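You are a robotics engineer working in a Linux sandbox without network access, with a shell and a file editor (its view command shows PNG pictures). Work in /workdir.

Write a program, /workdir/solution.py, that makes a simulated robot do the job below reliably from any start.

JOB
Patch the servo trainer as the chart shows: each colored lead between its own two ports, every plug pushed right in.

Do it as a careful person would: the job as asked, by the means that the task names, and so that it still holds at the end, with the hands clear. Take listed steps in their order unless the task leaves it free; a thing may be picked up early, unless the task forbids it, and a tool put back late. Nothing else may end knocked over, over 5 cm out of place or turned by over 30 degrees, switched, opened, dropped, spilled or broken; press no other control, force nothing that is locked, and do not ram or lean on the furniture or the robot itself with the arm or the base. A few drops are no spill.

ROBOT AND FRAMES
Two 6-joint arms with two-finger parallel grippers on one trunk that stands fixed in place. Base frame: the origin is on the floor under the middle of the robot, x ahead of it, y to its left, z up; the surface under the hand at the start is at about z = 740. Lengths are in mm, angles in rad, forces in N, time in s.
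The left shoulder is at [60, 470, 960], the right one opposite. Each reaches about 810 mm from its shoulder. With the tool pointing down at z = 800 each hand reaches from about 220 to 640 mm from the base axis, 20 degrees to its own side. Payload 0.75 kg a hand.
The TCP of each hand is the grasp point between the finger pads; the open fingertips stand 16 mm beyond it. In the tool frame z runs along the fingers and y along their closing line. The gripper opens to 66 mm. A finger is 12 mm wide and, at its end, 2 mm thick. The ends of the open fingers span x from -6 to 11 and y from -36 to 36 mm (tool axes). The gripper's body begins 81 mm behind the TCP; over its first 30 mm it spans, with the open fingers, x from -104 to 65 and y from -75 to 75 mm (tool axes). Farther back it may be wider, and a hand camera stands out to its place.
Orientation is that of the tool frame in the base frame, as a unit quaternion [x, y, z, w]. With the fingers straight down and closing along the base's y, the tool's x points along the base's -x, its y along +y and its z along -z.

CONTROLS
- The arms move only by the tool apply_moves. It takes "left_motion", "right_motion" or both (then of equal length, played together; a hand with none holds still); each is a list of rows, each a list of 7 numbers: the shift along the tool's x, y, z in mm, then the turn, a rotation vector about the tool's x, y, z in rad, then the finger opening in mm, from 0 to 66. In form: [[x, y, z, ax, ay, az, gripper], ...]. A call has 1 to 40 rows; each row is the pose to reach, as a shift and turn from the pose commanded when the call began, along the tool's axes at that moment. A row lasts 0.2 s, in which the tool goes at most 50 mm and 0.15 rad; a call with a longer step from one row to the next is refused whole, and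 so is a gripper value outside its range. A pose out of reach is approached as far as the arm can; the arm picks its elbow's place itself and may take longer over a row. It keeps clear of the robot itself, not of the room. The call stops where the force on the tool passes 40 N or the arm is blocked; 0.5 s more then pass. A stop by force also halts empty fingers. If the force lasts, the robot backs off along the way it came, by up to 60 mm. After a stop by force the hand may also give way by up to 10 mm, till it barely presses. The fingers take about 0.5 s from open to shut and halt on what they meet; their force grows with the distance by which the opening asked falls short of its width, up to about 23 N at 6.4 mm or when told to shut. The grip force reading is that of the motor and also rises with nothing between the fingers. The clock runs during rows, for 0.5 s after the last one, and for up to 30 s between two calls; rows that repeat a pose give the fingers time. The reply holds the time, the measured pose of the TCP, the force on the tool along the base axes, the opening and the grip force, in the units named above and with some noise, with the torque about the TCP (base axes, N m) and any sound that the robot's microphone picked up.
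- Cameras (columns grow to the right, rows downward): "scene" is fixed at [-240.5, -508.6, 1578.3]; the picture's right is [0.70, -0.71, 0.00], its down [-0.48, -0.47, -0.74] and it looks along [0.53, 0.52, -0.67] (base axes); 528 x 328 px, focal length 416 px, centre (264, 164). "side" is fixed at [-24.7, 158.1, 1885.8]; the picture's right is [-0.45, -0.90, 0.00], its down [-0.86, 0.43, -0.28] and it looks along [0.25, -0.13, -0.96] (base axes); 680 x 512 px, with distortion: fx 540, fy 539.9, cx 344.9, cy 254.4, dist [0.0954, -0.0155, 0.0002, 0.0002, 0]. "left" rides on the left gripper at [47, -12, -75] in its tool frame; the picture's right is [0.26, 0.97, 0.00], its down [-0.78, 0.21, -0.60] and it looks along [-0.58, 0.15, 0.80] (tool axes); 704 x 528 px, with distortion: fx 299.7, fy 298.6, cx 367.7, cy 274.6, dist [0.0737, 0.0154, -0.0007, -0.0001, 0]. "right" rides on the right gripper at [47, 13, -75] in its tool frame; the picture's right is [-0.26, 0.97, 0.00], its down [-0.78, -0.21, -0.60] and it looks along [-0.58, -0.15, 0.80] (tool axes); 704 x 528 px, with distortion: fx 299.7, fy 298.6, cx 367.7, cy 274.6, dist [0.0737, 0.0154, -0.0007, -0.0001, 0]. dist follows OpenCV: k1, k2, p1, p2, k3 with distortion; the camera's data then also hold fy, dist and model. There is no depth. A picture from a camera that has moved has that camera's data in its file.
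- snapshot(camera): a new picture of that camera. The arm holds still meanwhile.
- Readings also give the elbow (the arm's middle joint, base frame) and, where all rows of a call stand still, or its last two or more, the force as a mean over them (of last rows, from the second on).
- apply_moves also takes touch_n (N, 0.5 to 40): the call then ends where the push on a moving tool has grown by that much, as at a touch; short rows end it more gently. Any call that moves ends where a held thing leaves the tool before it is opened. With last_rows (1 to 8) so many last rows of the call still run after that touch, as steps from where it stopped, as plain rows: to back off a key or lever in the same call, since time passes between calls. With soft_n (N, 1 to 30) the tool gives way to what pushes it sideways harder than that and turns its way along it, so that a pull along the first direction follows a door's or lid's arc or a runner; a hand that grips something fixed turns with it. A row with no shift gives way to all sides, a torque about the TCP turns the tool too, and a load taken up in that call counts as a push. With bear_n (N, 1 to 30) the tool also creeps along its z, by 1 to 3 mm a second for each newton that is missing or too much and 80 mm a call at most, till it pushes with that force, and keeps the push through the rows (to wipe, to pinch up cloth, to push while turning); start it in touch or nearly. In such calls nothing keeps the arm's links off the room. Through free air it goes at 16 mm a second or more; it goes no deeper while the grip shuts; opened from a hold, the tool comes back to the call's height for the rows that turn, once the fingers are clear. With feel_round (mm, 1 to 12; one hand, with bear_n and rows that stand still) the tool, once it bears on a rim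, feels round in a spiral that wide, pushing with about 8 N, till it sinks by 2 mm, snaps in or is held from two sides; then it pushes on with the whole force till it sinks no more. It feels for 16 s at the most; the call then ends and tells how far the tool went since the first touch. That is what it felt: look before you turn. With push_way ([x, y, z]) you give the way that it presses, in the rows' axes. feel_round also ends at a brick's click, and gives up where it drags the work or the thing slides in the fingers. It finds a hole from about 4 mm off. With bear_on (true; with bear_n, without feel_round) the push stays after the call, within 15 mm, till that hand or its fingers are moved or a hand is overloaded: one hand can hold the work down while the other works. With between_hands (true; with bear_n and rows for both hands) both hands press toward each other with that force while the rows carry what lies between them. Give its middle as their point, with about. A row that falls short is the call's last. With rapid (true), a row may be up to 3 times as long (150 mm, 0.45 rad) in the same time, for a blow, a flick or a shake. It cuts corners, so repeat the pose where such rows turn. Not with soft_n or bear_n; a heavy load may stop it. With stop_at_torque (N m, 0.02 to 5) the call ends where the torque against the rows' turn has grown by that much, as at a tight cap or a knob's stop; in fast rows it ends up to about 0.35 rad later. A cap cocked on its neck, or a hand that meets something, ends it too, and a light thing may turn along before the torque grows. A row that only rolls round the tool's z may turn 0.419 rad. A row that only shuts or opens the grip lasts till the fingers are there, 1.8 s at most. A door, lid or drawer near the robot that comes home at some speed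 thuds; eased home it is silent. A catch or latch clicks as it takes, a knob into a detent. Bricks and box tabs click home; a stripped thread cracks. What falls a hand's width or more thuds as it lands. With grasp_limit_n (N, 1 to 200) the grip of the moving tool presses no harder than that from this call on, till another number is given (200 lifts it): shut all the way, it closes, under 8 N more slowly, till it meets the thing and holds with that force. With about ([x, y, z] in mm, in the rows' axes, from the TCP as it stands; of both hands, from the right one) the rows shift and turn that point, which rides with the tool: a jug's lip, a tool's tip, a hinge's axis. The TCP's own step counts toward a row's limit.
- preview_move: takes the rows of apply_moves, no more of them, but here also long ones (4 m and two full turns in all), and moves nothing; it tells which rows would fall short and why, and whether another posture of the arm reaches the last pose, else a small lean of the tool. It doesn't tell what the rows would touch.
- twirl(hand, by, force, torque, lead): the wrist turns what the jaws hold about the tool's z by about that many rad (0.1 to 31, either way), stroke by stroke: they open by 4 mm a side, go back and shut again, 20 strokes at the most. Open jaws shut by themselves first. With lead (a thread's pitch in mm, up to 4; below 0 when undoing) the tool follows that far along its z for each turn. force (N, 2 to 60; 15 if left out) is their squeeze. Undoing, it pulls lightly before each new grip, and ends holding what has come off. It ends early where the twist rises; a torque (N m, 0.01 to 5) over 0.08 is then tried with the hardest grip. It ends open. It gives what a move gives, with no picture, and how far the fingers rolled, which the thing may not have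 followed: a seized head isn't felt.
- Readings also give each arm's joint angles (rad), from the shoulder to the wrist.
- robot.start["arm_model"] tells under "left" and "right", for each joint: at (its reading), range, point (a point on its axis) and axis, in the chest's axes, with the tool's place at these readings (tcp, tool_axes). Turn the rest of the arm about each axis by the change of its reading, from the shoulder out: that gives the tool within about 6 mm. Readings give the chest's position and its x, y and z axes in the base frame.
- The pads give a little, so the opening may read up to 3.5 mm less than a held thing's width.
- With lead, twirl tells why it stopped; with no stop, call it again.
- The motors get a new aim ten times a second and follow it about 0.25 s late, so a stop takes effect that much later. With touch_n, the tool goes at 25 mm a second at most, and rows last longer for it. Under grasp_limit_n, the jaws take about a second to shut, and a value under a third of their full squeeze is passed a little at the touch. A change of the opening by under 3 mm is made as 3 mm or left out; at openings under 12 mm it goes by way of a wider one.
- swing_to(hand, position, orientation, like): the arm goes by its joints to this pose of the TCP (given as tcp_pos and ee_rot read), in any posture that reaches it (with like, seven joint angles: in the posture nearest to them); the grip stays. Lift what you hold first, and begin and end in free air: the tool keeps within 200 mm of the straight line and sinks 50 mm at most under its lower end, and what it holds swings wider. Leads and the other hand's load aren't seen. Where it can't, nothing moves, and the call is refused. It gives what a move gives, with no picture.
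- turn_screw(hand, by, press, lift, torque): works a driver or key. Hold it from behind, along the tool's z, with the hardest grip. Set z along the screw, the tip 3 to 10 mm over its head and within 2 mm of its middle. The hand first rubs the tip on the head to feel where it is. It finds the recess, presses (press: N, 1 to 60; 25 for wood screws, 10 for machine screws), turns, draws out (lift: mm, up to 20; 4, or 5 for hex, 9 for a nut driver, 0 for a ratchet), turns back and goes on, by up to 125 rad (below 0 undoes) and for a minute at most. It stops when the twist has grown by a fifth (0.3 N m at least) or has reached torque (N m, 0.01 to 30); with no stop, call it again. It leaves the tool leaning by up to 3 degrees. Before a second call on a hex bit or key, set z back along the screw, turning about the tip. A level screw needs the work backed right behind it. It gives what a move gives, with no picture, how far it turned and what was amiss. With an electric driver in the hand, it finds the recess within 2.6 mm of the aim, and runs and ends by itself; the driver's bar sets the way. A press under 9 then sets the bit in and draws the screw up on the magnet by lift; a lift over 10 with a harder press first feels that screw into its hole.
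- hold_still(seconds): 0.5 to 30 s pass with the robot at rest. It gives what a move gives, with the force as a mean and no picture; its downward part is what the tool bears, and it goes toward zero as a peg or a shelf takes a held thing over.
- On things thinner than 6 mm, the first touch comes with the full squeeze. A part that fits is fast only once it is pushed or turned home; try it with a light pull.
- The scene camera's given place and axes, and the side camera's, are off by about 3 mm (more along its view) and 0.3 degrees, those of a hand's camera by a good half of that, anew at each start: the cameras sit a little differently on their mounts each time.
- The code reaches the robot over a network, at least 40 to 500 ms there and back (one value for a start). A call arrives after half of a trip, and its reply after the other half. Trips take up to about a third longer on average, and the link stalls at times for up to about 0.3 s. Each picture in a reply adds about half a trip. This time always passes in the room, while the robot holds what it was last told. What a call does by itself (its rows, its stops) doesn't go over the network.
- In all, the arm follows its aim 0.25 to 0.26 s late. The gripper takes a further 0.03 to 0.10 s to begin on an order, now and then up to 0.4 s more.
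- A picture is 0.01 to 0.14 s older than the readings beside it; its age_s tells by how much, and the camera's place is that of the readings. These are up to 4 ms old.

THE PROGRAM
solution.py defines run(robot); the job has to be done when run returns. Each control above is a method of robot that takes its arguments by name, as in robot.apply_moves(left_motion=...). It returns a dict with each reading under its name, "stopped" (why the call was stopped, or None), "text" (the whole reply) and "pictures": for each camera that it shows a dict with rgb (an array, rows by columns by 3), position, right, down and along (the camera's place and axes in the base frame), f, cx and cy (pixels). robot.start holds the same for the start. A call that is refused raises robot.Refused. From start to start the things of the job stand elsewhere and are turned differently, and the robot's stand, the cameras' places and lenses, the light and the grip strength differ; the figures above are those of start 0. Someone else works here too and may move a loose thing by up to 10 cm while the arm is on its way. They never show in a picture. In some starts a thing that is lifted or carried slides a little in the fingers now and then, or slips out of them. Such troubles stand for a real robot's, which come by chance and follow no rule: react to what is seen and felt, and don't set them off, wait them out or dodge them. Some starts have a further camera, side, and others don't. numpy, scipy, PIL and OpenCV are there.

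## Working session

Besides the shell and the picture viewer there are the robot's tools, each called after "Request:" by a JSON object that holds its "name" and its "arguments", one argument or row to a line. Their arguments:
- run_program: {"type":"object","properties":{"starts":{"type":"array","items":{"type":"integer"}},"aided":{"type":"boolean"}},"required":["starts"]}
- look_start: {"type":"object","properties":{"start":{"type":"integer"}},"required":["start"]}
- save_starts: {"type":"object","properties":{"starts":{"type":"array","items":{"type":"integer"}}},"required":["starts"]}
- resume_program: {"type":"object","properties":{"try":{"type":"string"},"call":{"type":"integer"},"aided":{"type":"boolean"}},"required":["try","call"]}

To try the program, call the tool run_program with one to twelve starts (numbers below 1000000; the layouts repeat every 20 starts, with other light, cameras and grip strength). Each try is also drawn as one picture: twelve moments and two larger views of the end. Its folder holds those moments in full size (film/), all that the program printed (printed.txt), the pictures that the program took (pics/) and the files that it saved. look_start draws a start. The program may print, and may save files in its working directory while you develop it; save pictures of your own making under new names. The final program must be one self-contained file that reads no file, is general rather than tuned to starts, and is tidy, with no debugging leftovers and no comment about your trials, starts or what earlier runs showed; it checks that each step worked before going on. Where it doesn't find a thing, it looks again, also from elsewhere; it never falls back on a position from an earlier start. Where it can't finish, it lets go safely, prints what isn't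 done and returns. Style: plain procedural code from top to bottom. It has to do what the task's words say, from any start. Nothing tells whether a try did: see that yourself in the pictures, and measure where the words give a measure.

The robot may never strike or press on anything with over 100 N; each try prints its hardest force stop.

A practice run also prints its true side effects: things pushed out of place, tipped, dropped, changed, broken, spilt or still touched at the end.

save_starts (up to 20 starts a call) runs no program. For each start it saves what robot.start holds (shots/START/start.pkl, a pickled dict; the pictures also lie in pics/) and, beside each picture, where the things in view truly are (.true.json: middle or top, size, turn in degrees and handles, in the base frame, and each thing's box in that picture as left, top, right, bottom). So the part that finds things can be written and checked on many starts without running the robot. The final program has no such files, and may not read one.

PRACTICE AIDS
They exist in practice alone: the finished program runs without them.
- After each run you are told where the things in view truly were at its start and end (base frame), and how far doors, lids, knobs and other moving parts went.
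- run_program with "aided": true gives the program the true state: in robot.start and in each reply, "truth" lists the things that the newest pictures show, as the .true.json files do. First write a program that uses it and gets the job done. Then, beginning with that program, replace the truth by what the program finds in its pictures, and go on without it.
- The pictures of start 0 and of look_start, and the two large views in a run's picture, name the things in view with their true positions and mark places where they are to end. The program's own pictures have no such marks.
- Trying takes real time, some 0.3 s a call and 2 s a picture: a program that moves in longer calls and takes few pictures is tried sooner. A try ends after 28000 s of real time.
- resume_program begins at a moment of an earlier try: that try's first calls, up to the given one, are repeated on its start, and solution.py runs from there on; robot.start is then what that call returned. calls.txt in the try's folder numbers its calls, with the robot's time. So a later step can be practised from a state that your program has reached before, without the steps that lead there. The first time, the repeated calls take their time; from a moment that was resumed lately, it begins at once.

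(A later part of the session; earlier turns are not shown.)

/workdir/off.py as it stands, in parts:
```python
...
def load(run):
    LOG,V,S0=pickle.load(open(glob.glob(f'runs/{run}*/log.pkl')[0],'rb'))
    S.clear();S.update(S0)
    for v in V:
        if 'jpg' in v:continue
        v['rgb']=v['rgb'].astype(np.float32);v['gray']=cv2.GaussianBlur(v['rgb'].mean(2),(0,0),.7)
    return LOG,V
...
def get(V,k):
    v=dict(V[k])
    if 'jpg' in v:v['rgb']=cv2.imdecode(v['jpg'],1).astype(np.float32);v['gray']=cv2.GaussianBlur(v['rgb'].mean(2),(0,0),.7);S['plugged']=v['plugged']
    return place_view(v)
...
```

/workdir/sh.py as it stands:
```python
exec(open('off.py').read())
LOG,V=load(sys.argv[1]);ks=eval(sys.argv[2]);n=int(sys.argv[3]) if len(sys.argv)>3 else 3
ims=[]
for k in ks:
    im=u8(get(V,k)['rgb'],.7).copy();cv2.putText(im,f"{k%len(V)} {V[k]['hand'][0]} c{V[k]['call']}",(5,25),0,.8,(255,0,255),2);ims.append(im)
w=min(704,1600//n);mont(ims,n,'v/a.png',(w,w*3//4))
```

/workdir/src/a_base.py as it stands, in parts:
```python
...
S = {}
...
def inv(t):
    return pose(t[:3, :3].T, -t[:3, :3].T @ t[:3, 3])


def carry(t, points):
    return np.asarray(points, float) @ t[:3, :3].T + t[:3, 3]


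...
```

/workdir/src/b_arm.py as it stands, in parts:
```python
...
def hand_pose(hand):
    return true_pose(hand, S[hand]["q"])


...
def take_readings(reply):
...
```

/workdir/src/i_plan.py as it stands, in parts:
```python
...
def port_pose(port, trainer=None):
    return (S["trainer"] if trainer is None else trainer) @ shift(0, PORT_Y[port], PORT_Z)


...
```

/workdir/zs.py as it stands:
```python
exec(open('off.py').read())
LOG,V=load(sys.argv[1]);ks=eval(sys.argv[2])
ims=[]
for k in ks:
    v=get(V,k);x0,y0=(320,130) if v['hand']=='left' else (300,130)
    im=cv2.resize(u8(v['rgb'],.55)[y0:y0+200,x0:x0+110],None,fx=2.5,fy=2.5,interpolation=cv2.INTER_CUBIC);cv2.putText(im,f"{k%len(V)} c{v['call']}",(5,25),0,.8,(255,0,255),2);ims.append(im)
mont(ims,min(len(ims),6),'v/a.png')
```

View /workdir/runs/013_start23/film.png

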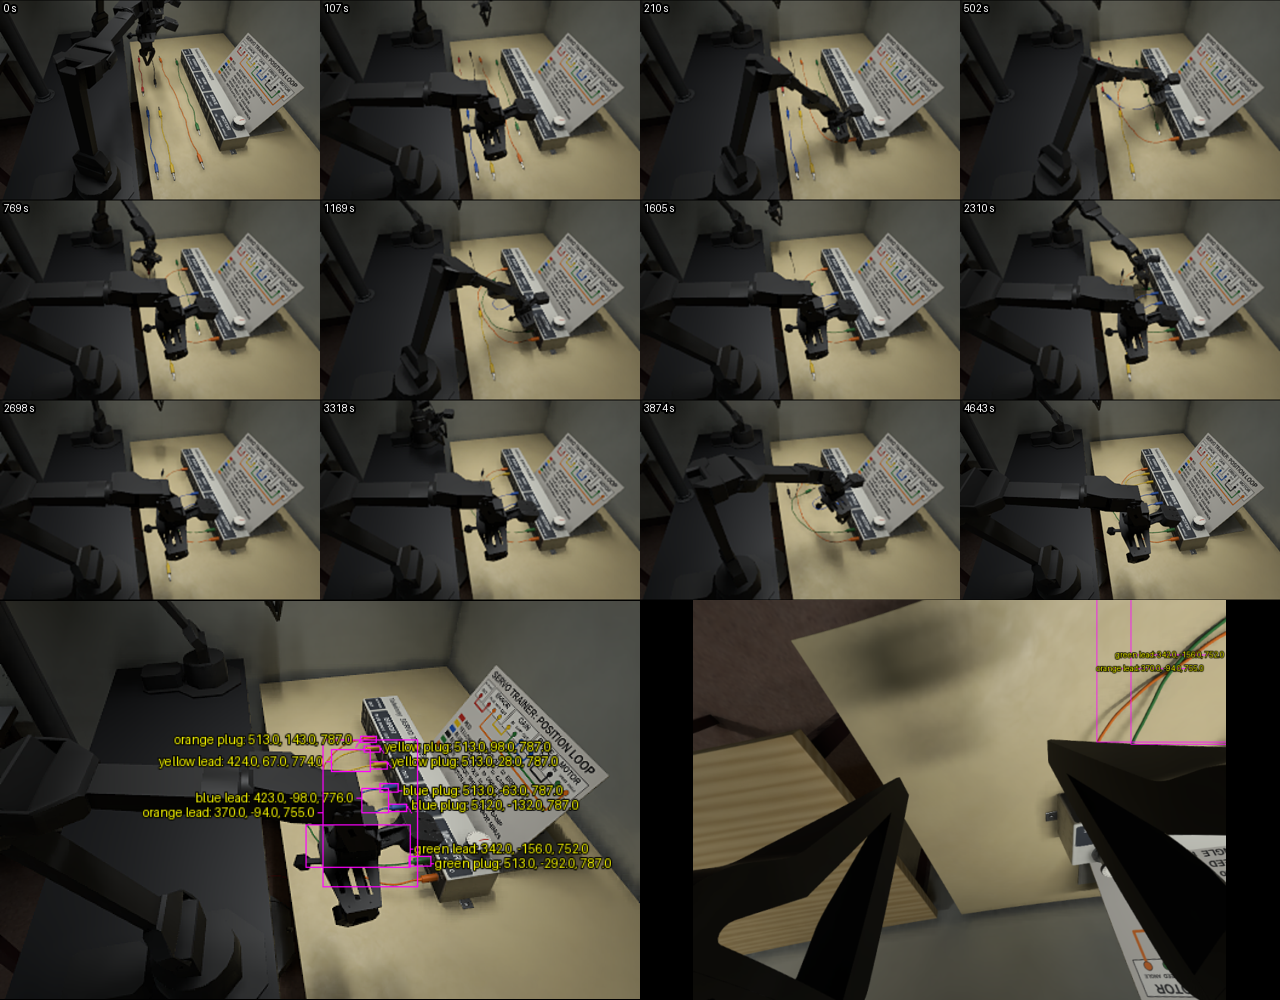

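```bash
cd /workdir; wc runs/013_start23/log.txt; grep -v -E "feed|push |socket|grip check" runs/013_start23/log.txt | cut -c1-190 | head -150
```

```text
  577 13180 70685 runs/013_start23/log.txt
[2 v-1] trainer guess [522. -38. 740.]
[4 v0] left sight 520 0.81
[6 v1] left sight 459 0.83
[8 v2] left sight 118 0.62
[10 v3] left sight 240 0.83
[12 v4] left sight 229 0.94
[14 v5] left sight 142 0.76
[16 v6] left sight 103 0.66
[16 v6] left (array([ 1.8, -1.7, -1.5]), np.int64(56)) [2.2 1.3 7.8 6.6 4.4 8.6 7. ] [512.7 -44.5 742.2] [ 0.  -0.5  0.3  1.4  1.7  1.2 -0.3 -0.5  1.3 -0.2 -0.2 -1.2]
[19 v7] right sight 597 0.83
[21 v8] right sight 467 0.87
[23 v9] right sight 148 0.75
[25 v10] right sight 245 0.78
[27 v11] right sight 255 0.83
[29 v12] right sight 150 0.77
[31 v13] right sight 141 0.75
[31 v13] right (array([-1. ,  0.7,  1.5]), np.int64(56)) [1.8 1.3 7.8 6.5 4.3 8.4 7.  2.  1.5 8.4 7.3 6.4 8.1 5.7] [517.8 -39.6 744. ] [ 1.4 -0.  -0.6 -3.3  1.   1.6 -0.1  0.7  0.9  0.3  0.2
[53 v23] search done; missing []
[53 v23] JOB orange (-91,-354,7.0,-87) -> 11 right (-3, 25, 0, 0) 1.6 True False -132.0
[55 v24] hover (-91,-352,6.3,-88) h38 s0.93 e14 p15 ((-3, 25, 0, 0), np.float64(9.0)) True
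[60 v24] grip [-0.5  1.1 -0.1] 12.8 [-7.2 -3.5  3.7]
[79 v27] tip [17.4  0.3  1.2]
[85 v28] seated orange 17.3 h35 s0.88 e12 p2
[103 v29] seated orange 18.3 h37 s0.93 e13 p8
[124 v30] seated orange 21.5 h33 s0.85 e14 p6
[132 v30] STOP stopped in row 3 (right hand): the force on the tool passed its limit at 40 N (the readings are from after the stop); the commanded pose is now the measured one ["right joints
[138 v31] seated orange 29.9 h34 s0.79 e17 p8
[141 v32] search done; missing []
[141 v32] JOB orange (-120,332,6.8,92) -> 2 left (-3, 25, 0, 0) 0.0 True False -132.0
[143 v33] hover (-123,331,6.3,92) h41 s0.95 e17 p17 ((4, 25, 0, 0), np.float32(7.3)) True
[148 v33] grip [0.7 1.1 0.9] 12.9 [ 3.3 -2.5  4.9]
[182 v38] tip [ 7.1 -0.5 17.4]
[216 v43] tip [14.9 -0.2  2.1]
[222 v44] seated orange 19.4 h36 s0.90 e12 p6
[230 v44] STOP stopped in row 3 (left hand): the force on the tool passed its limit at 40 N (the readings are from after the stop); the commanded pose is now the measured one ["left joints a
[236 v45] seated orange 29.9 h38 s0.88 e19 p10
[238 v46] search done; missing []
[238 v46] JOB blue (-268,-363,6.8,-91) -> 7 right (-3, 25, -10, 0) 2.3 True False -132.0
[241 v47] hover (-268,-360,6.9,-91) h31 s0.76 e13 p17 ((-3, 25, -10, 0), np.float32(9.2)) True
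[246 v47] grip [-0.8  2.2 -0.3] 13.3 [-4.3 -4.4  6.9]
[282 v52] tip [18.  -0.2  0.4]
[288 v53] seated blue 14.6 h36 s0.90 e13 p4
[302 v53] STOP stopped in row 1 (right hand): the force on the tool passed its limit at 47 N (the readings are from after the stop); the commanded pose is now the measured one ["right joints
[306 v54] seated blue 26.1 h36 s0.84 e16 p5
[320 v54] STOP stopped in row 1 (right hand): the force on the tool passed its limit at 50 N (the readings are from after the stop); the commanded pose is now the measured one ["right joints
[324 v55] seated blue 29.0 h28 s0.65 e16 p7
[326 v56] search done; missing []
[326 v56] JOB blue (-241,33,6.8,117) -> 6 right (-3, 25, 0, 0) 1.8 True False -132.0
[328 v57] hover (-243,32,6.5,116) h33 s0.80 e13 p8 ((4, 25, 0, 0), np.float64(7.0)) True
[333 v57] grip [ 0.1  2.1 -0.8] 12.8 [ 0.5 -1.9  4.8]
[365 v62] tip [14.3  0.4  1.7]
[371 v63] seated blue 17.9 h33 s0.77 e17 p4
[385 v64] seated blue 30.2 h42 s0.98 e18 p3
[387 v65] search done; missing []
[387 v65] JOB red (-268,90,6.8,-91) -> 1 left (-3, 25, -10, 0) 2.5 True False -132.0
[390 v66] hover (-278,97,6.2,-98) h37 s0.90 e13 p12 ((-3, 25, -10, 0), np.float32(1.9)) True
[395 v66] grip [0.7 0.8 2.3] 13.3 [ 1.8 -1.9  0.3]
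[467 v77] tip [20.1 -7.1  9.1]
[468 v77] lay down at (-220,200,8.0,-135)
[477 v78] search done; missing []
[477 v78] JOB red (-209,181,6.9,-143) -> 1 left (4, 25, 0, 0) 1.5 True False -132.0
[479 v79] hover (-211,180,6.4,-143) h37 s0.90 e13 p3 ((4, 25, 0, 0), np.float32(1.7)) True
[484 v79] grip [-0.9  1.9  2.9] 12.9 [ 1.3 -2.3  0. ]
[488 v80] lay down at (-130,200,8.1,-135)
[501 v83] search done; missing []
[501 v83] JOB red (-122,197,6.9,-133) -> 1 left (-3, 25, 0, 0) 0.0 True False -132.0
[503 v84] hover (-123,196,6.6,-133) h39 s0.95 e15 p11 ((-3, 25, 0, 0), np.float32(0.5)) True
[508 v84] grip [ 0.3  2.3 -0.1] 12.9 [ 3.2 -0.2  9.4]
[588 v96] lay down at (-220,240,10.6,-135)
[640 v117] STOP stopped in row 9 (left hand): the arm was blocked (upper arm on something outside); the commanded pose is now the measured one ["left joints allow a turn about the tool's z o
[640 v117] travel failed 50.0
[644 v117] STOP stopped in row 9 (left hand): the arm was blocked (upper arm on something outside); the commanded pose is now the measured one ["left joints allow a turn about the tool's z o
[644 v117] travel failed 50.0
[656 v121] STOP stopped in row 9 (left hand): the arm was blocked (upper arm on something outside); the commanded pose is now the measured one ["left joints allow a turn about the tool's z o
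[656 v121] travel failed 50.0
[660 v121] STOP stopped in row 8 (left hand): the arm was blocked (upper arm on something outside); the commanded pose is now the measured one ["left joints allow a turn about the tool's z o
[660 v121] travel failed 50.0
[663 v121] search done; missing ['red']
[663 v121] JOB green (-52,-199,6.8,-89) -> 10 right (-3, 15, 10, 0) 4.9 True False -225
[665 v122] hover (-53,-198,6.5,-93) h26 s0.60 e10 p10 ((-9, 15, 10, 0), np.float64(9.1)) True
[670 v122] grip [-0.4  1.8  0.4] 12.9 [-8.1 -6.4  2.4]
[689 v125] tip [16.7  0.7  0.7]
[695 v126] seated green 16.3 h24 s0.67 e12 p5
[713 v127] seated green 23.3 h30 s0.70 e12 p3
[731 v128] seated green 23.3 h33 s0.77 e13 p2
[751 v129] seated green 29.6 h33 s0.77 e13 p7
[801 v152] STOP stopped in row 5 (left hand): the arm was blocked (upper arm on something outside); the commanded pose is now the measured one ["left joints allow a turn about the tool's z o
[801 v152] travel failed 50.0
[803 v152] STOP stopped in row 3 (left hand): the arm was blocked; the commanded pose is now the measured one ["left joints allow a turn about the tool's z of: [3.84, -2.094]", 'the left upp
[806 v152] STOP stopped in row 8 (left hand): the arm was blocked (upper arm on something outside); the commanded pose is now the measured one ["left joints allow a turn about the tool's z o
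[806 v152] travel failed 50.0
[815 v155] search done; missing ['red']
[815 v155] JOB green (-91,136,6.7,54) -> 5 left (-3, 25, 0, 0) 7.4 True False -132.0
[817 v156] hover (-92,136,6.6,53) h26 s0.63 e11 p9 ((4, 25, 0, 0), np.float64(11.3)) True
[822 v156] grip [-0.7 -0.9  0.3] 13.0 [-2.3  4.3  2.8]
[826 v157] lay down at (-130,80,8.0,45)
[882 v180] STOP stopped in row 5 (left hand): the arm was blocked; the commanded pose is now the measured one ["left joints allow a turn about the tool's z of: [4.014, -2.094]", 'the left up
[882 v180] travel failed 50.0
[884 v180] STOP stopped in row 3 (left hand): the arm was blocked; the commanded pose is now the measured one ["left joints allow a turn about the tool's z of: [3.84, -2.094]", 'the left upp
[887 v180] STOP stopped in row 8 (left hand): the arm was blocked (upper arm on something outside); the commanded pose is now the measured one ["left joints allow a turn about the tool's z o
[887 v180] travel failed 50.0
[896 v183] search done; missing ['red', 'green']
[896 v183] JOB black (-192,150,7.0,-90) -> 9 left (-3, 25, 0, 180) 10.0 False False -132.0
[898 v184] not seen from hover
[943 v205] STOP stopped in row 9 (left hand): the arm was blocked (upper arm on something outside); the commanded pose is now the measured one ["left joints allow a turn about the tool's z o
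[943 v205] travel failed 50.0
[947 v205] STOP stopped in row 9 (left hand): the arm was blocked; the commanded pose is now the measured one ["left joints allow a turn about the tool's z of: [3.491, -2.618]", 'the left up
[947 v205] travel failed 50.0
[959 v209] STOP stopped in row 9 (left hand): the arm was blocked (upper arm on something outside); the commanded pose is now the measured one ["left joints allow a turn about the tool's z o
[959 v209] travel failed 50.0
[963 v209] STOP stopped in row 8 (left hand): the arm was blocked (upper arm on something outside); the commanded pose is now the measured one ["left joints allow a turn about the tool's z o
[963 v209] travel failed 50.0
[966 v209] search done; missing ['red', 'green']
[966 v209] JOB yellow (-209,-376,7.2,-89) -> 4 right (-3, 25, 0, 0) 3.3 True False -132.0
[968 v210] hover (-209,-375,6.3,-91) h36 s0.97 e12 p2 ((-3, 25, 0, 0), np.float64(8.1)) True
[972 v210] grip [-4.5 -6.7 -0.5] 22.3 [-5.6 -1.7  0.9]
[972 v210] pick failed
[996 v219] STOP stopped in row 9 (left hand): the arm was blocked (upper arm on something outside); the commanded pose is now the measured one ["left joints allow a turn about the tool's z o
[996 v219] travel failed 50.0
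[1000 v219] STOP stopped in row 8 (left hand): the arm was blocked (upper arm on something outside); the commanded pose is now the measured one ["left joints allow a turn about the tool's z 
[1000 v219] travel failed 50.0
[1038 v236] search done; missing ['red', 'black']
[1038 v236] JOB green (-113,104,6.8,38) -> 5 right (-3, 25, 10, 0) 3.5 True False -132.0
[1040 v237] hover (-112,105,6.5,38) h32 s0.82 e12 p7 ((4, 25, 0, 0), np.float64(4.3)) True
[1044 v237] grip [ 5.5 10.2 13.5] 21.6 [-2.2 -4.5 22.6]
[1044 v237] pick failed
[1099 v260] STOP stopped in row 5 (left hand): the arm was blocked (upper arm on something outside); the commanded pose is now the measured one ["left joints allow a turn about the tool's z 
[1099 v260] travel failed 50.0
[1101 v260] STOP stopped in row 3 (left hand): the arm was blocked; the commanded pose is now the measured one ["left joints allow a turn about the tool's z of: [3.84, -2.094]", 'the left up
[1104 v260] STOP stopped in row 8 (left hand): the arm was blocked (upper arm on something outside); the commanded pose is now the measured one ["left joints allow a turn about the tool's z 
[1104 v260] travel failed 50.0
[1113 v263] search done; missing ['red', 'green']
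[1113 v263] JOB black (-193,151,7.1,-91) -> 9 left (-3, 15, 0, 180) 11.0 False False -132.0
[1115 v264] hover (-190,150,6.2,-95) h28 s0.78 e4 p9 ((4, 25, 0, 180), np.float32(11.6)) True
[1120 v264] grip [1.3 1.4 1.2] 12.8 [-1.9  1.8  2.9]
[1122 v264] lay down at (-220,80,8.0,-0)
[1174 v285] STOP stopped in row 9 (left hand): the arm was blocked (upper arm on something outside); the commanded pose is now the measured one ["left joints allow a turn about the tool's z 
[1174 v285] travel failed 50.0
[1178 v285] STOP stopped in row 9 (left hand): the arm was blocked; the commanded pose is now the measured one ["left joints allow a turn about the tool's z of: [3.491, -2.618]", 'the left u
[1178 v285] travel failed 50.0
[1190 v289] STOP stopped in row 9 (left hand): the arm was blocked (upper arm on something outside); the commanded pose is now the measured one ["left joints allow a turn about the tool's z 
[1190 v289] travel failed 50.0
[1194 v289] STOP stopped in row 8 (left hand): the arm was blocked (upper arm on something outside); the commanded pose is now the measured one ["left joints allow a turn about the tool's z 
[1194 v289] travel failed 50.0
[1197 v289] search done; missing ['red', 'black']
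[1197 v289] JOB green (-110,116,6.7,45) -> 5 right (-3, 35, 0, 0) 7.2 True False -132.0
[1199 v290] hover (-110,117,6.5,45) h30 s0.73 e13 p12 ((4, 25, 0, 0), np.float64(5.1)) True
[1203 v290] grip [ 4.9 13.8 14. ] 21.8 [-11.4 -15.8  22.8]
[1203 v290] pick failed
[1258 v313] STOP stopped in row 5 (left hand): the arm was blocked (upper arm on something outside); the commanded pose is now the measured one ["left joints allow a turn about the tool's z 
```

```bash
cd /workdir; grep -E "^\[(640|644|801|803) " runs/013_start23/log.txt | cut -c1-900; echo; awk -F'[][ ]' '$2>=53 && $2<=240' runs/013_start23/log.txt | cut -c1-330
```

```text
[640 v117] STOP stopped in row 9 (left hand): the arm was blocked (upper arm on something outside); the commanded pose is now the measured one ["left joints allow a turn about the tool's z of: [3.491, -2.443]", 'the left upper arm leant on something, up to 24 N', 'stops so far: 5, the hardest at 50 N', 'stopped in row 9 (left hand): the arm was blocked (upper arm on something outside); the commanded pose is now the measured one']
[640 v117] travel failed 50.0
[644 v117] STOP stopped in row 9 (left hand): the arm was blocked (upper arm on something outside); the commanded pose is now the measured one ["left joints allow a turn about the tool's z of: [3.491, -2.618]", 'the left upper arm leant on something, up to 39 N', 'hardest press of base, trunk or arm so far: 38 N', 'stops so far: 6, the hardest at 50 N', 'stopped in row 9 (left hand): the arm was blocked (upper arm on something outside); the commanded pose is now the measured one']
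[644 v117] travel failed 50.0
[801 v152] STOP stopped in row 5 (left hand): the arm was blocked (upper arm on something outside); the commanded pose is now the measured one ["left joints allow a turn about the tool's z of: [4.014, -2.094]", 'the left upper arm leant on something, up to 46 N', 'hardest press of base, trunk or arm so far: 46 N', 'stops so far: 9, the hardest at 50 N', 'stopped in row 5 (left hand): the arm was blocked (upper arm on something outside); the commanded pose is now the measured one']
[801 v152] travel failed 50.0
[803 v152] STOP stopped in row 3 (left hand): the arm was blocked; the commanded pose is now the measured one ["left joints allow a turn about the tool's z of: [3.84, -2.094]", 'the left upper arm leant on something, up to 40 N', 'hardest press of base, trunk or arm so far: 46 N', 'stops so far: 10, the hardest at 50 N', 'stopped in row 3 (left hand): the arm was blocked; the commanded pose is now the measured one']

[53 v23] search done; missing []
[53 v23] JOB orange (-91,-354,7.0,-87) -> 11 right (-3, 25, 0, 0) 1.6 True False -132.0
[55 v24] hover (-91,-352,6.3,-88) h38 s0.93 e14 p15 ((-3, 25, 0, 0), np.float64(9.0)) True
[60 v24] grip [-0.5  1.1 -0.1] 12.8 [-7.2 -3.5  3.7]
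[64 v25] grip check h16 s0.80 e11 p12 [ 0.  -0.2  0.4] [-0.1 -0.1]
[67 v26] grip check h14 s0.70 e9 p11 [ 2.7 -0.  -0.6] [-0.   0.1]
[67 v26] socket 27 0.9 [ 1.   1.  -0.5]
[77 v26] feed [[-3.5, -0.6, 1.0]] [-3.5, -1.5, 1.5, 4.2, 7.3, 11.8, 14.5, 18.5] [[18.5, 0.4, 1.0]] [-13.3  -3.6   1.6]
[79 v27] grip check h17 s0.89 e13 p0 [-0.8  0.1 -0.3] [-0.7 -0.2]
[79 v27] tip [17.4  0.3  1.2]
[85 v28] socket 146 0.94 [ 1.5  0.8 -0.5]
[85 v28] seated orange 17.3 h35 s0.88 e12 p2
[98 v28] push 10:16.3/2 23:36.5/7 23:52.7/8 23:51.9/-1 26:55.1/-0 26:53.2/-1 29:55.9/-0 29:57.1/-3 32:57.4/-3 [-3.7 16.9]
[103 v29] socket 144 0.95 [ 1.4  0.8 -0.4]
[103 v29] seated orange 18.3 h37 s0.93 e13 p8
[119 v29] push 10:17.5/3 23:37.8/6 23:50.9/8 23:51.0/-1 26:52.6/2 26:53.5/-2 29:55.4/-3 29:56.2/-1 32:58.6/3 32:59.3/1 35:60.7/-3 35:60.0/-5 [-4.6 20.5]
[124 v30] socket 92 0.92 [ 1.6  0.9 -0.4]
[124 v30] seated orange 21.5 h33 s0.85 e14 p6
[132 v30] STOP stopped in row 3 (right hand): the force on the tool passed its limit at 40 N (the readings are from after the stop); the commanded pose is now the measured one ["right joints allow a turn about the tool's z of: [1.92, -4.189]", 'stops so far: 1, the hardest at 40 N', 'stopped in row 3 (right hand): the force on t
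[132 v30] push 10:20.3/6 23:25.0/26 23:29.9/29 23:29.5/5 [ 0.2 -0.4]
[138 v31] socket 145 0.91 [ 1.3  0.8 -0.5]
[138 v31] seated orange 29.9 h34 s0.79 e17 p8
[141 v32] search done; missing []
[141 v32] JOB orange (-120,332,6.8,92) -> 2 left (-3, 25, 0, 0) 0.0 True False -132.0
[143 v33] hover (-123,331,6.3,92) h41 s0.95 e17 p17 ((4, 25, 0, 0), np.float32(7.3)) True
[148 v33] grip [0.7 1.1 0.9] 12.9 [ 3.3 -2.5  4.9]
[152 v34] grip check h14 s0.70 e9 p11 [1.1 0.2 0.9] [-0.8  0. ]
[155 v35] grip check h11 s0.55 e7 p12 [0.2 0.  0.4] [ 0.5 -0. ]
[155 v35] socket 41 0.89 [ 0.8 -0.3 -0.3]
[161 v35] feed [[-3.5, -0.3, 1.1]] [-3.5, -1.8, -1.1, -1.0] [[-1.0, -0.2, 0.1]] [-14.7   9.6   3.9]
[164 v36] grip check h15 s0.75 e10 p12 [-0.1 -0.  -0. ] [-0.1  0. ]
[167 v37] grip check h12 s0.60 e9 p9 [ 0.  -0.   0.2] [-1.  -0.1]
[167 v37] socket 40 0.91 [ 0.8 -0.4 -0.1]
[180 v37] feed [[-4.6, 3.6, 0.4]] [-4.6, -1.2, 0.6, 3.4, 7.1, 8.6, 9.9, 12.1, 14.9, 15.0, 15.0] [[15.0, 0.6, 2.2]] [-23.8  13.8   3.3]
[182 v38] grip check h13 s0.52 e9 p5 [-5.1 -0.1 -0.9] [-21.3  -0.3]
[182 v38] tip [ 7.1 -0.5 17.4]
[185 v39] grip check h14 s0.70 e9 p8 [ 4.6  0.  -0.2] [23.4 -0.3]
[188 v40] grip check h11 s0.55 e7 p11 [-0.1  0.   0.1] [-0.1 -0.1]
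[188 v40] socket 42 0.91 [ 0.8 -0.2 -0.2]
[194 v40] feed [[-4.4, 0.3, -2.3]] [-4.4, -3.2, -3.1, -3.1] [[-3.1, -1.2, -2.6]] [-13.4   6.5   4.9]
[197 v41] grip check h12 s0.60 e8 p12 [-0.2  0.1 -0.2] [-0.3  0.1]
[200 v42] grip check h11 s0.55 e9 p4 [0.1 0.  0.3] [-0.2  0. ]
[200 v42] socket 37 0.92 [ 0.9 -0.2 -0.1]
[214 v42] feed [[-2.7, 1.7, 3.0]] [-2.7, -0.3, 1.2, 2.4, 2.8, 5.7, 7.2, 10.6, 14.0, 14.9, 15.3, 15.4] [[15.4, -0.0, 2.6]] [-21.2  11.5   5.8]
[216 v43] grip check h13 s0.65 e9 p2 [-0.3  0.1  0.2] [-0.1  0.2]
[216 v43] tip [14.9 -0.2  2.1]
[222 v44] socket 277 0.91 [1.  0.3 0. ]
[222 v44] seated orange 19.4 h36 s0.90 e12 p6
[230 v44] STOP stopped in row 3 (left hand): the force on the tool passed its limit at 40 N (the readings are from after the stop); the commanded pose is now the measured one ["left joints allow a turn about the tool's z of: [4.189, -1.92]", 'stops so far: 2, the hardest at 40 N', 'stopped in row 3 (left hand): the force on the 
[230 v44] push 10:17.2/17 23:23.1/26 23:29.0/30 23:28.6/-0 [-1.3 -0.9]
[236 v45] socket 274 0.92 [ 0.9  0.2 -0.1]
[236 v45] seated orange 29.9 h38 s0.88 e19 p10
[238 v46] search done; missing []
[238 v46] JOB blue (-268,-363,6.8,-91) -> 7 right (-3, 25, -10, 0) 2.3 True False -132.0
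```

```bash
cd /workdir; awk -F'[][ ]' '$2>=387 && $2<=600' runs/013_start23/log.txt | cut -c1-260
```

```text
[387 v65] search done; missing []
[387 v65] JOB red (-268,90,6.8,-91) -> 1 left (-3, 25, -10, 0) 2.5 True False -132.0
[390 v66] hover (-278,97,6.2,-98) h37 s0.90 e13 p12 ((-3, 25, -10, 0), np.float32(1.9)) True
[395 v66] grip [0.7 0.8 2.3] 13.3 [ 1.8 -1.9  0.3]
[399 v67] grip check h8 s0.36 e4 p15 [ 0.9 -0.   0.5] [-1.7  0.2]
[402 v68] grip check h15 s0.56 e12 p8 [-1.6 -0.1 -1.6] [-21.4  -0. ]
[402 v68] socket 25 0.57 [ 1.  -0.2 -0.4]
[409 v68] feed [[-3.9, 1.7, 1.3]] [-3.9, -0.3, 1.3, 1.3, 1.5] [[1.5, -0.1, 1.3]] [-3.2  0.9 -5.9]
[412 v69] grip check h13 s0.54 e10 p10 [1.5 0.  0.1] [20.6 -0. ]
[415 v70] grip check h13 s0.50 e11 p8 [-3.9 -0.2 -0. ] [-20.4  -0.2]
[415 v70] socket 29 0.66 [ 0.9 -0.2 -0.3]
[426 v70] feed [[-1.2, -2.3, 4.6]] [-1.2, -0.9, -0.1, -0.4, 0.7, 1.0, 2.1, 2.4, 2.9] [[2.9, 0.2, 6.4]] [-1.8 -1.5 -1.6]
[429 v71] grip check h7 s0.28 e6 p5 [-1.2 -0.  -0.2] [15.6  0. ]
[432 v72] grip check h10 s0.42 e9 p7 [ 0.5  0.  -0. ] [23.3 -0. ]
[432 v72] socket 37 1.0 [ 0.6  0.2 -0.3]
[438 v72] feed [[-4.3, 0.8, -2.5]] [-4.3, -3.6, -4.0, -3.6] [[-3.6, 0.1, -4.8]] [ 3.1 -9.1 -5. ]
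[441 v73] grip check h12 s0.44 e10 p4 [-2.  -0.  -1.3] [-9.2  0. ]
[444 v74] grip check h12 s0.46 e10 p1 [ 0.1 -0.   0. ] [-0.1 -0. ]
[444 v74] socket 27 0.73 [ 1.   0.1 -0.6]
[451 v74] feed [[-7.2, 3.8, 0.5]] [-7.2, -1.5, 0.1, 0.3, 0.8] [[0.8, -3.0, 1.8]] [-3.6 -4.1 -1. ]
[454 v75] grip check h2 s0.05 e1 p8 [-14.7  -0.2  -0.6] [12.3 -0.1]
[457 v76] grip check h11 s0.38 e9 p4 [-5.5 -0.2 -0.8] [-12.2  -0. ]
[457 v76] socket 24 0.67 [ 1.2  0.  -0.5]
[465 v76] feed [[-5.2, -2.4, 3.6]] [-5.2, 0.6, 3.4, 6.3, 12.5, 19.2] [[19.2, -6.6, 6.8]] [-6.9  1.5 -4.1]
[467 v77] grip check h4 s0.11 e3 p3 [-14.9   0.1   0.1] [-2.  0.]
[467 v77] tip [20.1 -7.1  9.1]
[468 v77] lay down at (-220,200,8.0,-135)
[477 v78] search done; missing []
[477 v78] JOB red (-209,181,6.9,-143) -> 1 left (4, 25, 0, 0) 1.5 True False -132.0
[479 v79] hover (-211,180,6.4,-143) h37 s0.90 e13 p3 ((4, 25, 0, 0), np.float32(1.7)) True
[484 v79] grip [-0.9  1.9  2.9] 12.9 [ 1.3 -2.3  0. ]
[488 v80] grip check h13 s0.46 e9 p4 [-3.9 -0.3 -0.4] [-35.6   0.2]
[488 v80] lay down at (-130,200,8.1,-135)
[501 v83] search done; missing []
[501 v83] JOB red (-122,197,6.9,-133) -> 1 left (-3, 25, 0, 0) 0.0 True False -132.0
[503 v84] hover (-123,196,6.6,-133) h39 s0.95 e15 p11 ((-3, 25, 0, 0), np.float32(0.5)) True
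[508 v84] grip [ 0.3  2.3 -0.1] 12.9 [ 3.2 -0.2  9.4]
[512 v85] grip check h9 s0.43 e6 p11 [1.  0.3 1.1] [-1.9  0.1]
[515 v86] grip check h8 s0.40 e8 p12 [ 0.4 -0.   0.3] [-1.  -0.2]
[515 v86] socket 22 0.59 [ 0.8 -0.1 -0.1]
[524 v86] feed [[-5.0, 1.7, -0.2]] [-5.0, -0.7, 4.5, 7.3, 8.0, 8.1, 8.1] [[8.1, -0.5, 3.1]] [-11.7   2.7  -5.8]
[527 v87] grip check h12 s0.60 e8 p13 [0.3 0.1 0.4] [0.8 0.1]
[530 v88] grip check h13 s0.62 e9 p11 [-2.6  0.   1.5] [-1.3 -0.2]
[530 v88] socket 31 0.86 [ 0.7 -0.3 -0.2]
[540 v88] feed [[-4.8, 0.8, 2.6]] [-4.8, -3.6, -2.1, 1.4, 3.3, 4.6, 4.6, 4.7] [[4.7, 0.2, 6.4]] [-5.5 -0.8 -2.9]
[543 v89] grip check h11 s0.55 e7 p9 [ 0.1 -0.3 -0.4] [ 0.7 -0.3]
[546 v90] grip check h12 s0.50 e9 p8 [-4.2 -0.2 -0.3] [-13.3  -0.3]
[546 v90] socket 32 0.89 [ 0.7 -0.2 -0.1]
[551 v90] feed [[-5.3, -0.6, -3.0]] [-5.3, -5.4, -5.3] [[-5.3, 0.4, -1.8]] [-8.7  3.1 -4.8]
[554 v91] grip check h11 s0.46 e9 p3 [-0.2 -0.1 -0.3] [0.1 0. ]
[557 v92] grip check h13 s0.57 e10 p8 [ 0.2 -0.2 -0.1] [ 0.1 -0.2]
[557 v92] socket 20 0.83 [ 0.7 -0.2 -0.5]
[562 v92] feed [[-5.4, 1.3, 0.7]] [-5.4, -5.6, -5.3] [[-5.3, 2.2, 1.9]] [ 1.5 -6.8 -3.9]
[565 v93] grip check h13 s0.54 e10 p1 [-0.1 -0.1 -0.1] [ 0.1 -0.1]
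[568 v94] grip check h13 s0.57 e11 p8 [ 0.1 -0.1 -0. ] [-0.6 -0.1]
[568 v94] socket 19 0.83 [0. 0. 0.]
[574 v94] feed [[-4.5, -2.0, 2.2]] [-4.5, -3.7, -3.9, -3.9] [[-3.9, -4.4, -1.1]] [-1.  -4.3 -6.1]
[577 v95] grip check h12 s0.55 e8 p8 [0.7 0.2 0.9] [9.2 0. ]
[580 v96] grip check h14 s0.56 e11 p9 [-2.9 -0.3  0.3] [-13.9  -0.3]
[580 v96] socket 29 0.88 [ 0.6 -0.1 -0.2]
[587 v96] feed [[-5.4, -0.2, 5.8]] [-5.4, -5.3, -4.4, -4.4, -4.3] [[-4.3, -0.4, 8.8]] [-6.9  0.2 -3. ]
[588 v96] lay down at (-220,240,10.6,-135)
```

```bash
cd /workdir; python3 zs.py 013_start23 '[25,26,27,34,35,38,67,68,69,70,71,72,80,85,86,87,88,89]'; cp v/a.png v/b.png; python3 sh.py 013_start23 '[28,29,66,68,79,84]' 3
```

```text
(no output)
```

View /workdir/v/b.png

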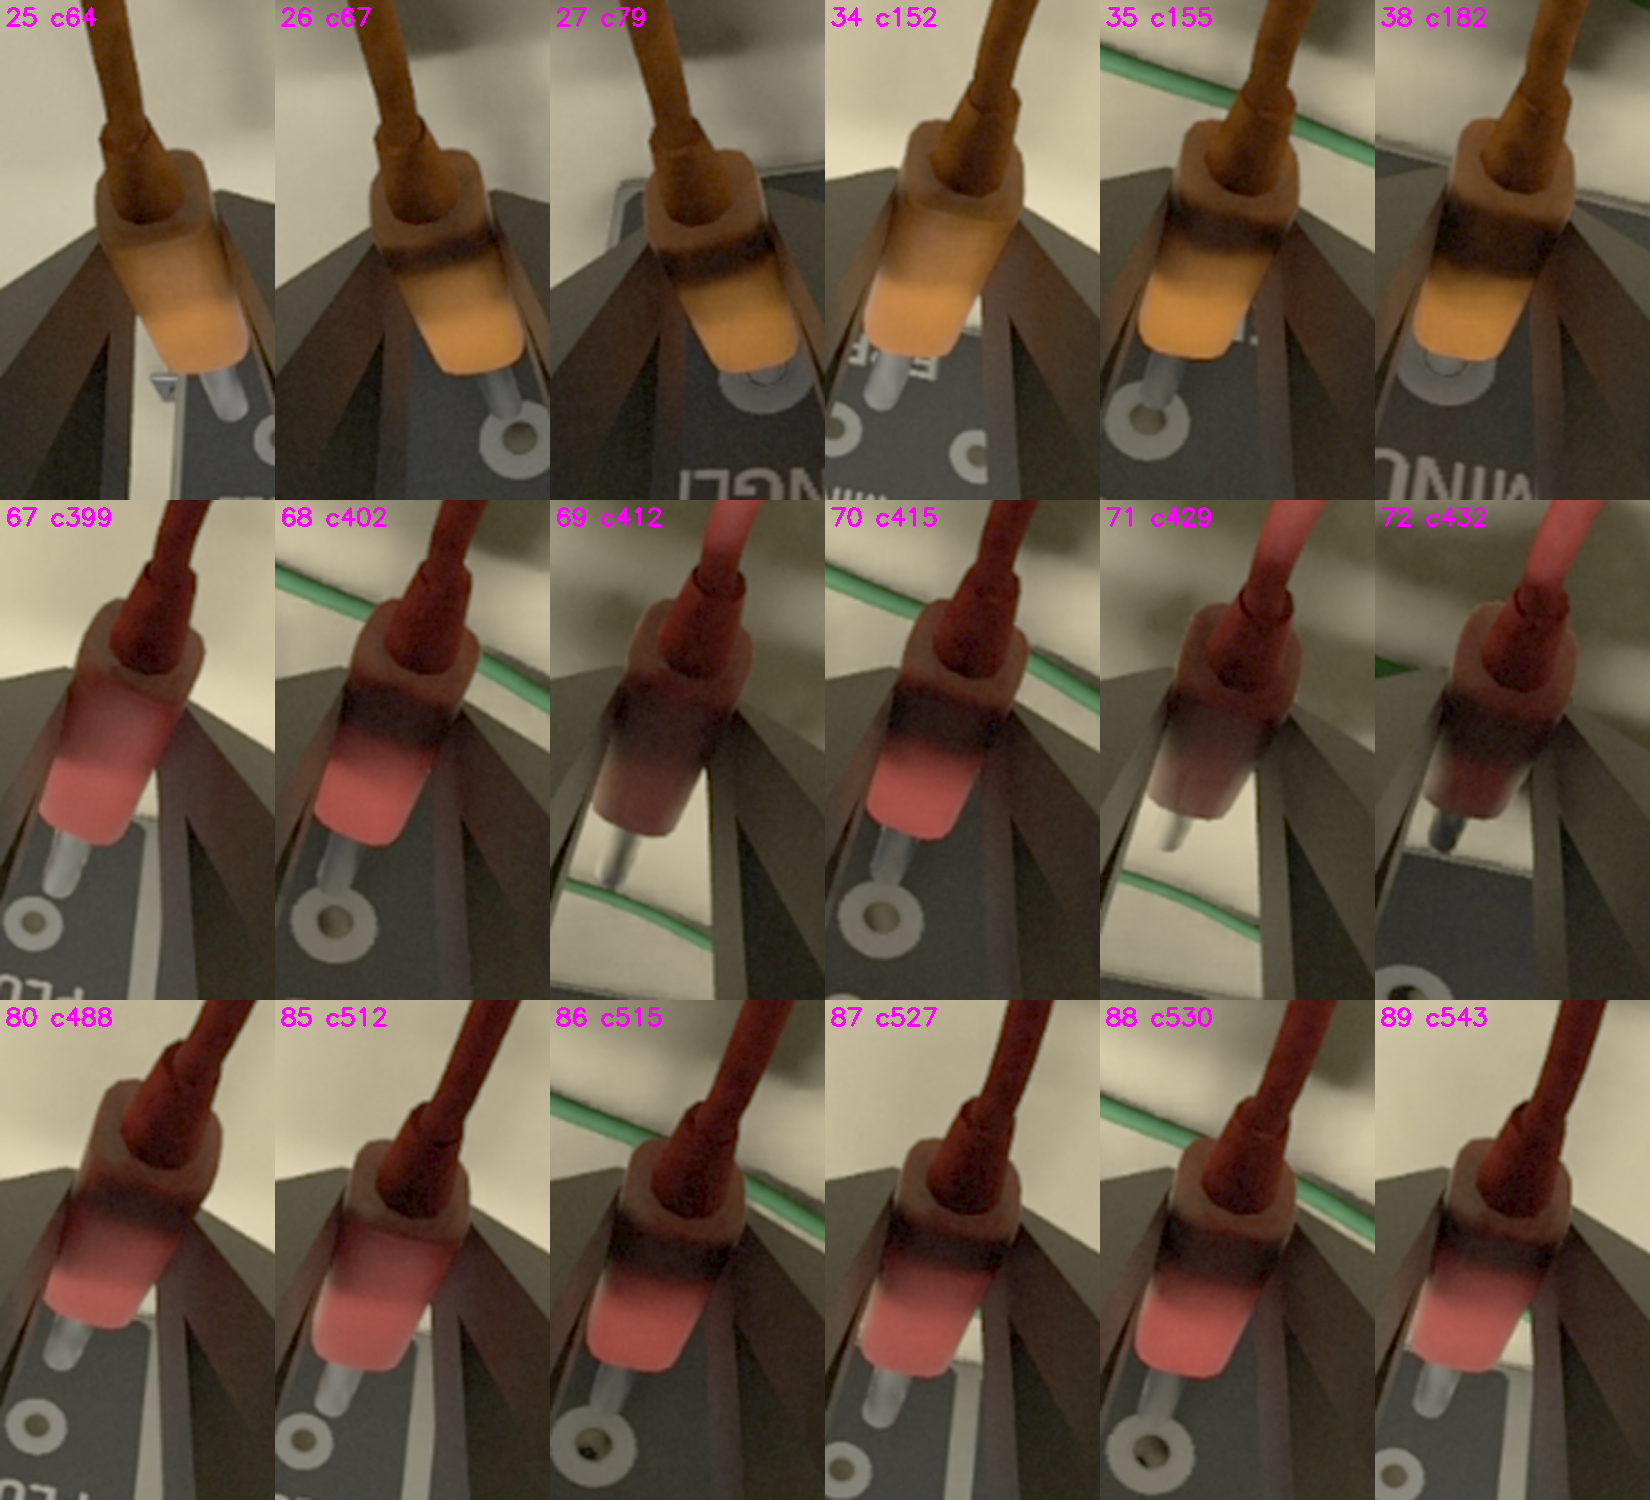

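View /workdir/v/a.png

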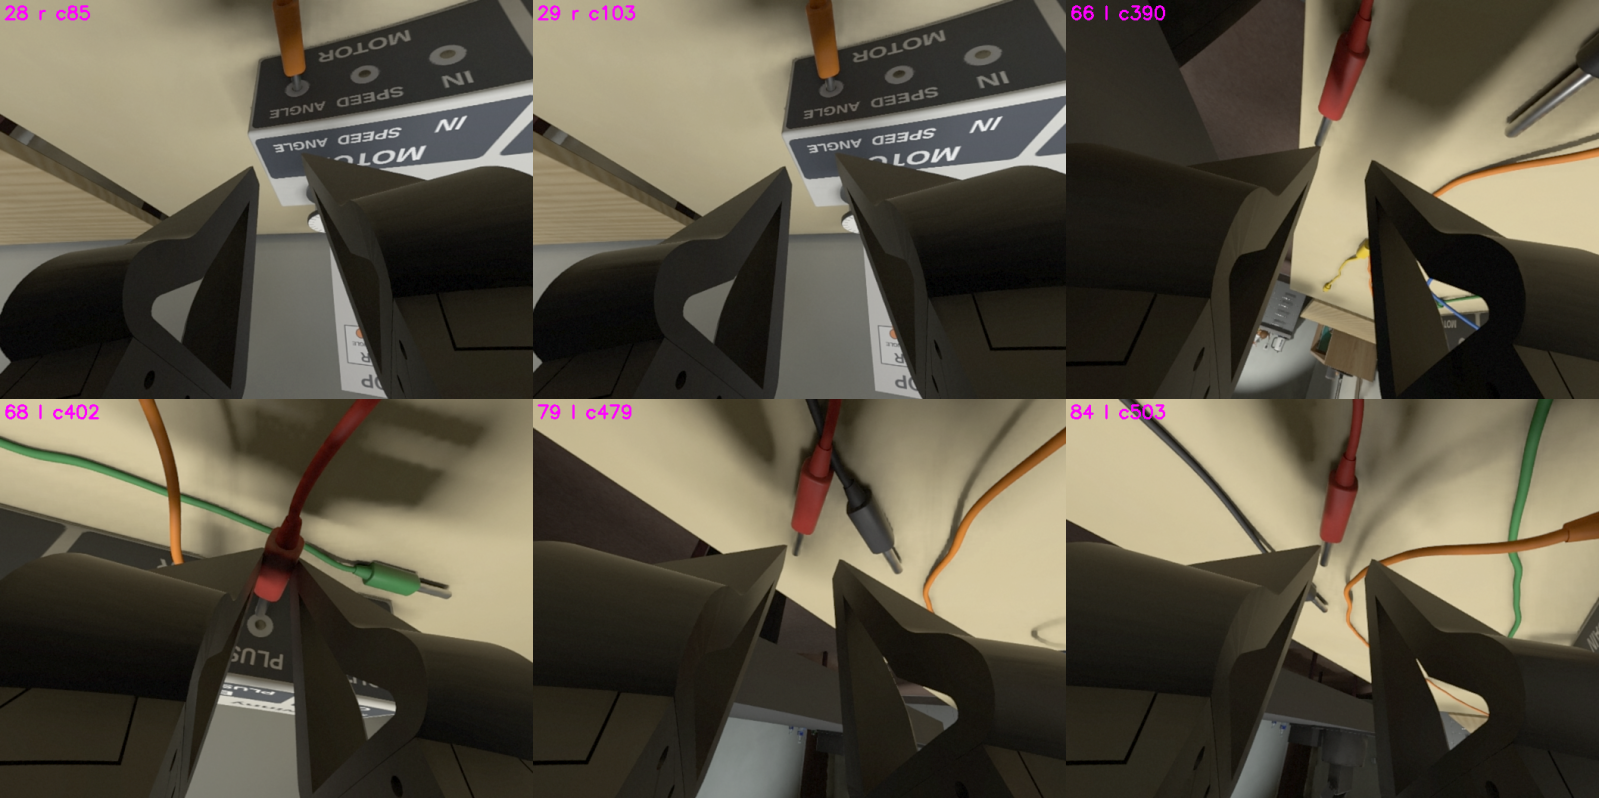

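```bash
cd /workdir; cat > t30.py <<'E'
exec(open('off.py').read())
LOG,V=load(sys.argv[1])
a,b=int(sys.argv[2]),int(sys.argv[3]);port=int(sys.argv[4]) if len(sys.argv)>4 else None
np.set_printoptions(precision=1)
for i in range(a-1,b):
    n,k,r=LOG[i]
    if n=='snapshot': print(i+1,'snap');continue
    hand=k.get('hand') or [x for x in k if x.endswith('_motion')][0][:-7]
    take_readings(r);T=hand_pose(hand)
    fr=port_pose(port) if port is not None else S['trainer']
    rows=k.get(hand+'_motion',[])
    print(i+1,n[:5],hand[0],len(rows),'tcp',(inv(fr)@T)[:3,3],'corner',carry(inv(fr)@T,[-3,0,16]),'F',S[hand]['force'],'op',S[hand]['opening'],'q',np.round(S[hand]['q'],2).tolist(),'elbow',r[hand+'_elbow'] if len(sys.argv)>5 else '',(r['stopped'] or '')[:30])
E
python3 t30.py 013_start23 85 100 11; python3 t30.py 013_start23 638 646 0 e;python3 t30.py 013_start23 799 807 0 e; python3 sh.py 013_start23 '[77,78,80,81,82,83,96,97,98,99,100,101]' 4
```

```text
85 snap
86 apply r 8 tcp [-61.6   0.8  39.7] corner [-52.1  -1.6  26.7] F [1.9 0.7 4.7] op 21.8 q [0.46, 0.31, 2.09, -0.66, 0.52, 0.97] elbow  
87 apply r 3 tcp [-60.9   3.5  18.8] corner [-51.4   1.1   5.8] F [1.5 0.3 3.9] op 21.8 q [0.46, 0.36, 2.1, -0.73, 0.48, 1.06] elbow  
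88 apply r 2 tcp [-61.6   3.3  10.1] corner [-52.1   1.   -2.9] F [1.6 1.3 3.7] op 21.8 q [0.46, 0.38, 2.1, -0.77, 0.45, 1.1] elbow  
89 apply r 4 tcp [-62.9   3.2   9. ] corner [-53.5   0.9  -4.1] F [-2.8 -1.2  2.4] op 7.6 q [0.47, 0.39, 2.1, -0.76, 0.45, 1.1] elbow  
90 apply r 3 tcp [-56.    4.8  17.5] corner [-46.2   2.5   4.7] F [-2.3  0.7 -6.4] op 7.6 q [0.46, 0.37, 2.1, -0.79, 0.45, 1.11] elbow  
91 apply r 3 tcp [-36.3   3.2  28.7] corner [-26.1   1.1  16.2] F [-7.1 -2.3  3. ] op 7.6 q [0.44, 0.38, 2.05, -0.78, 0.46, 1.08] elbow  
92 apply r 4 tcp [-20.1   2.7  27.4] corner [-9.9  0.6 14.9] F [-8.5 -3.4  1.8] op 7.6 q [0.42, 0.41, 1.99, -0.75, 0.46, 1.03] elbow  
93 apply r 5 tcp [-20.9   0.8  26.1] corner [-10.7  -1.4  13.6] F [ 1.1 -0.7  2.3] op 7.6 q [0.42, 0.41, 1.99, -0.75, 0.46, 1.02] elbow  
94 apply r 5 tcp [-17.8   2.2  27.7] corner [-7.5  0.  15.3] F [ 0.  -0.9  2.5] op 7.6 q [0.42, 0.41, 1.99, -0.76, 0.46, 1.03] elbow  
95 apply r 5 tcp [-19.5   1.3  26.9] corner [-9.3 -0.8 14.4] F [ 1.3 -0.7  1.2] op 7.6 q [0.42, 0.41, 1.99, -0.74, 0.46, 1.01] elbow  
96 apply r 5 tcp [-16.9   0.3  28. ] corner [-6.6 -1.9 15.6] F [ 0.1 -0.5  0.8] op 7.6 q [0.41, 0.41, 1.98, -0.75, 0.46, 1.03] elbow  
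97 apply r 5 tcp [-15.8  -0.1  28.9] corner [-5.5 -2.3 16.4] F [3.4 0.1 0.6] op 7.6 q [0.41, 0.41, 1.98, -0.75, 0.46, 1.02] elbow  
98 apply r 5 tcp [-15.5  -0.7  28.8] corner [-5.1 -2.8 16.4] F [ 2.5  1.  -0.2] op 7.6 q [0.41, 0.41, 1.98, -0.76, 0.46, 1.02] elbow  
99 apply r 3 tcp [-15.8   0.5  23.4] corner [-5.9 -1.9 10.6] F [-20.2  -7.9  22.9] op 6.1 q [0.41, 0.44, 1.95, -0.68, 0.49, 0.95] elbow  
100 apply r 4 tcp [-15.4  -0.4  24.8] corner [-5.5 -2.8 12. ] F [-0.5 -0.9  0.4] op 22.3 q [0.41, 0.43, 1.95, -0.68, 0.5, 0.95] elbow  
638 snap
639 apply r 15 tcp [-229.2 -744.8  243.1] corner [-223.3 -744.8  227.9] F [-4.7  1.5 -6.1] op 65.5 q [-0.13, -0.55, 2.19, 0.08, 1.31, -0.17] elbow [-44.9, -457.1, 1247.1] 
640 apply l 17 tcp [-270.2  121.3  206.2] corner [-263.2  121.2  191.6] F [-1.   1.7 -3.7] op 65.5 q [0.64, -0.63, 2.36, -0.2, 1.19, 0.49] elbow [-44.0, 547.0, 1236.9] stopped in row 9 (left hand): 
641 swing l 0 tcp [-270.1  121.3  206.3] corner [-263.1  121.2  191.7] F [ 3.3 -0.7 -0.2] op 65.5 q [0.64, -0.63, 2.36, -0.2, 1.19, 0.49] elbow [-44.0, 547.0, 1236.9] 
642 apply l 8 tcp [-225.4  231.6  241.9] corner [-219.6  231.5  226.7] F [-5.3 -0.7 -4.8] op 65.5 q [-0.08, -0.54, 2.17, -0.01, 1.3, -0.14] elbow [-41.8, 460.9, 1248.1] 
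643 apply l 4 tcp [-224.8  232.4  242.8] corner [-219.   232.4  227.6] F [-5.2 -1.4 -5.2] op 65.5 q [-0.09, -0.53, 2.17, -0.0, 1.31, -0.14] elbow [-40.2, 460.9, 1249.1] 
644 apply l 17 tcp [-272.8  128.6  207.9] corner [-265.8  128.5  193.2] F [-0.4  2.2 -3.1] op 65.5 q [0.61, -0.66, 2.37, -0.2, 1.21, 0.46] elbow [-51.0, 547.1, 1233.7] stopped in row 9 (left hand): 
645 swing l 0 tcp [-272.8  128.8  208. ] corner [-265.9  128.7  193.3] F [ 2.6 -3.2 -0.9] op 65.5 q [0.61, -0.65, 2.37, -0.2, 1.21, 0.46] elbow [-51.0, 547.1, 1233.7] 
646 apply l 8 tcp [-227.   231.1  240.5] corner [-221.2  231.1  225.3] F [-5.6 -0.5 -5.2] op 65.5 q [-0.08, -0.54, 2.18, -0.01, 1.3, -0.14] elbow [-43.1, 460.7, 1248.0] 
799 apply l 7 tcp [-332.2  -19.3  167.5] corner [-323.5  -20.2  153.8] F [ 3.7 -8.7 -1. ] op 65.5 q [1.37, -0.31, 2.3, -0.44, 1.08, 1.25] elbow [53.1, 504.0, 1263.9] 
800 snap
801 apply l 11 tcp [-335.2   43.3  153.9] corner [-327.6   43.2  139.5] F [ 4.6  1.5 -2.7] op 65.5 q [1.27, -0.46, 2.44, -0.37, 1.12, 0.97] elbow [37.1, 545.0, 1256.1] stopped in row 5 (left hand): 
802 swing l 0 tcp [-334.8   43.2  154. ] corner [-327.2   43.1  139.6] F [ 1.6 -3.4 -2.2] op 65.5 q [1.27, -0.46, 2.44, -0.37, 1.12, 0.97] elbow [37.1, 545.0, 1256.1] 
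803 apply l 13 tcp [-329.9   57.2  150.2] corner [-322.9   57.7  135.6] F [2.5 2.2 0.3] op 65.5 q [1.2, -0.46, 2.46, -0.34, 1.14, 0.89] elbow [31.1, 543.9, 1254.9] stopped in row 3 (left hand): 
804 swing l 0 tcp [-226.4  232.6  236. ] corner [-220.8  232.6  220.7] F [ 2.  -0.1 -6.3] op 65.5 q [-0.09, -0.53, 2.18, -0.0, 1.3, -0.14] elbow [-39.0, 461.2, 1249.0] 
805 apply l 4 tcp [-226.2  232.9  236.6] corner [-220.6  232.9  221.3] F [ 2.2 -0.9 -4.5] op 65.5 q [-0.09, -0.53, 2.18, -0.0, 1.3, -0.15] elbow [-39.0, 461.2, 1249.0] 
806 apply l 8 tcp [-319.   191.1  173.6] corner [-311.3  191.4  159.3] F [ 2.6  7.3 -6.6] op 65.5 q [0.42, -0.97, 2.62, -0.2, 1.21, 0.25] elbow [-136.1, 557.1, 1178.2] stopped in row 8 (left hand): 
807 swing l 0 tcp [-318.8  192.2  173.8] corner [-311.1  192.7  159.5] F [ 9.9  6.  -1. ] op 65.5 q [0.42, -0.97, 2.62, -0.21, 1.22, 0.26] elbow [-136.0, 558.0, 1177.8] 
```

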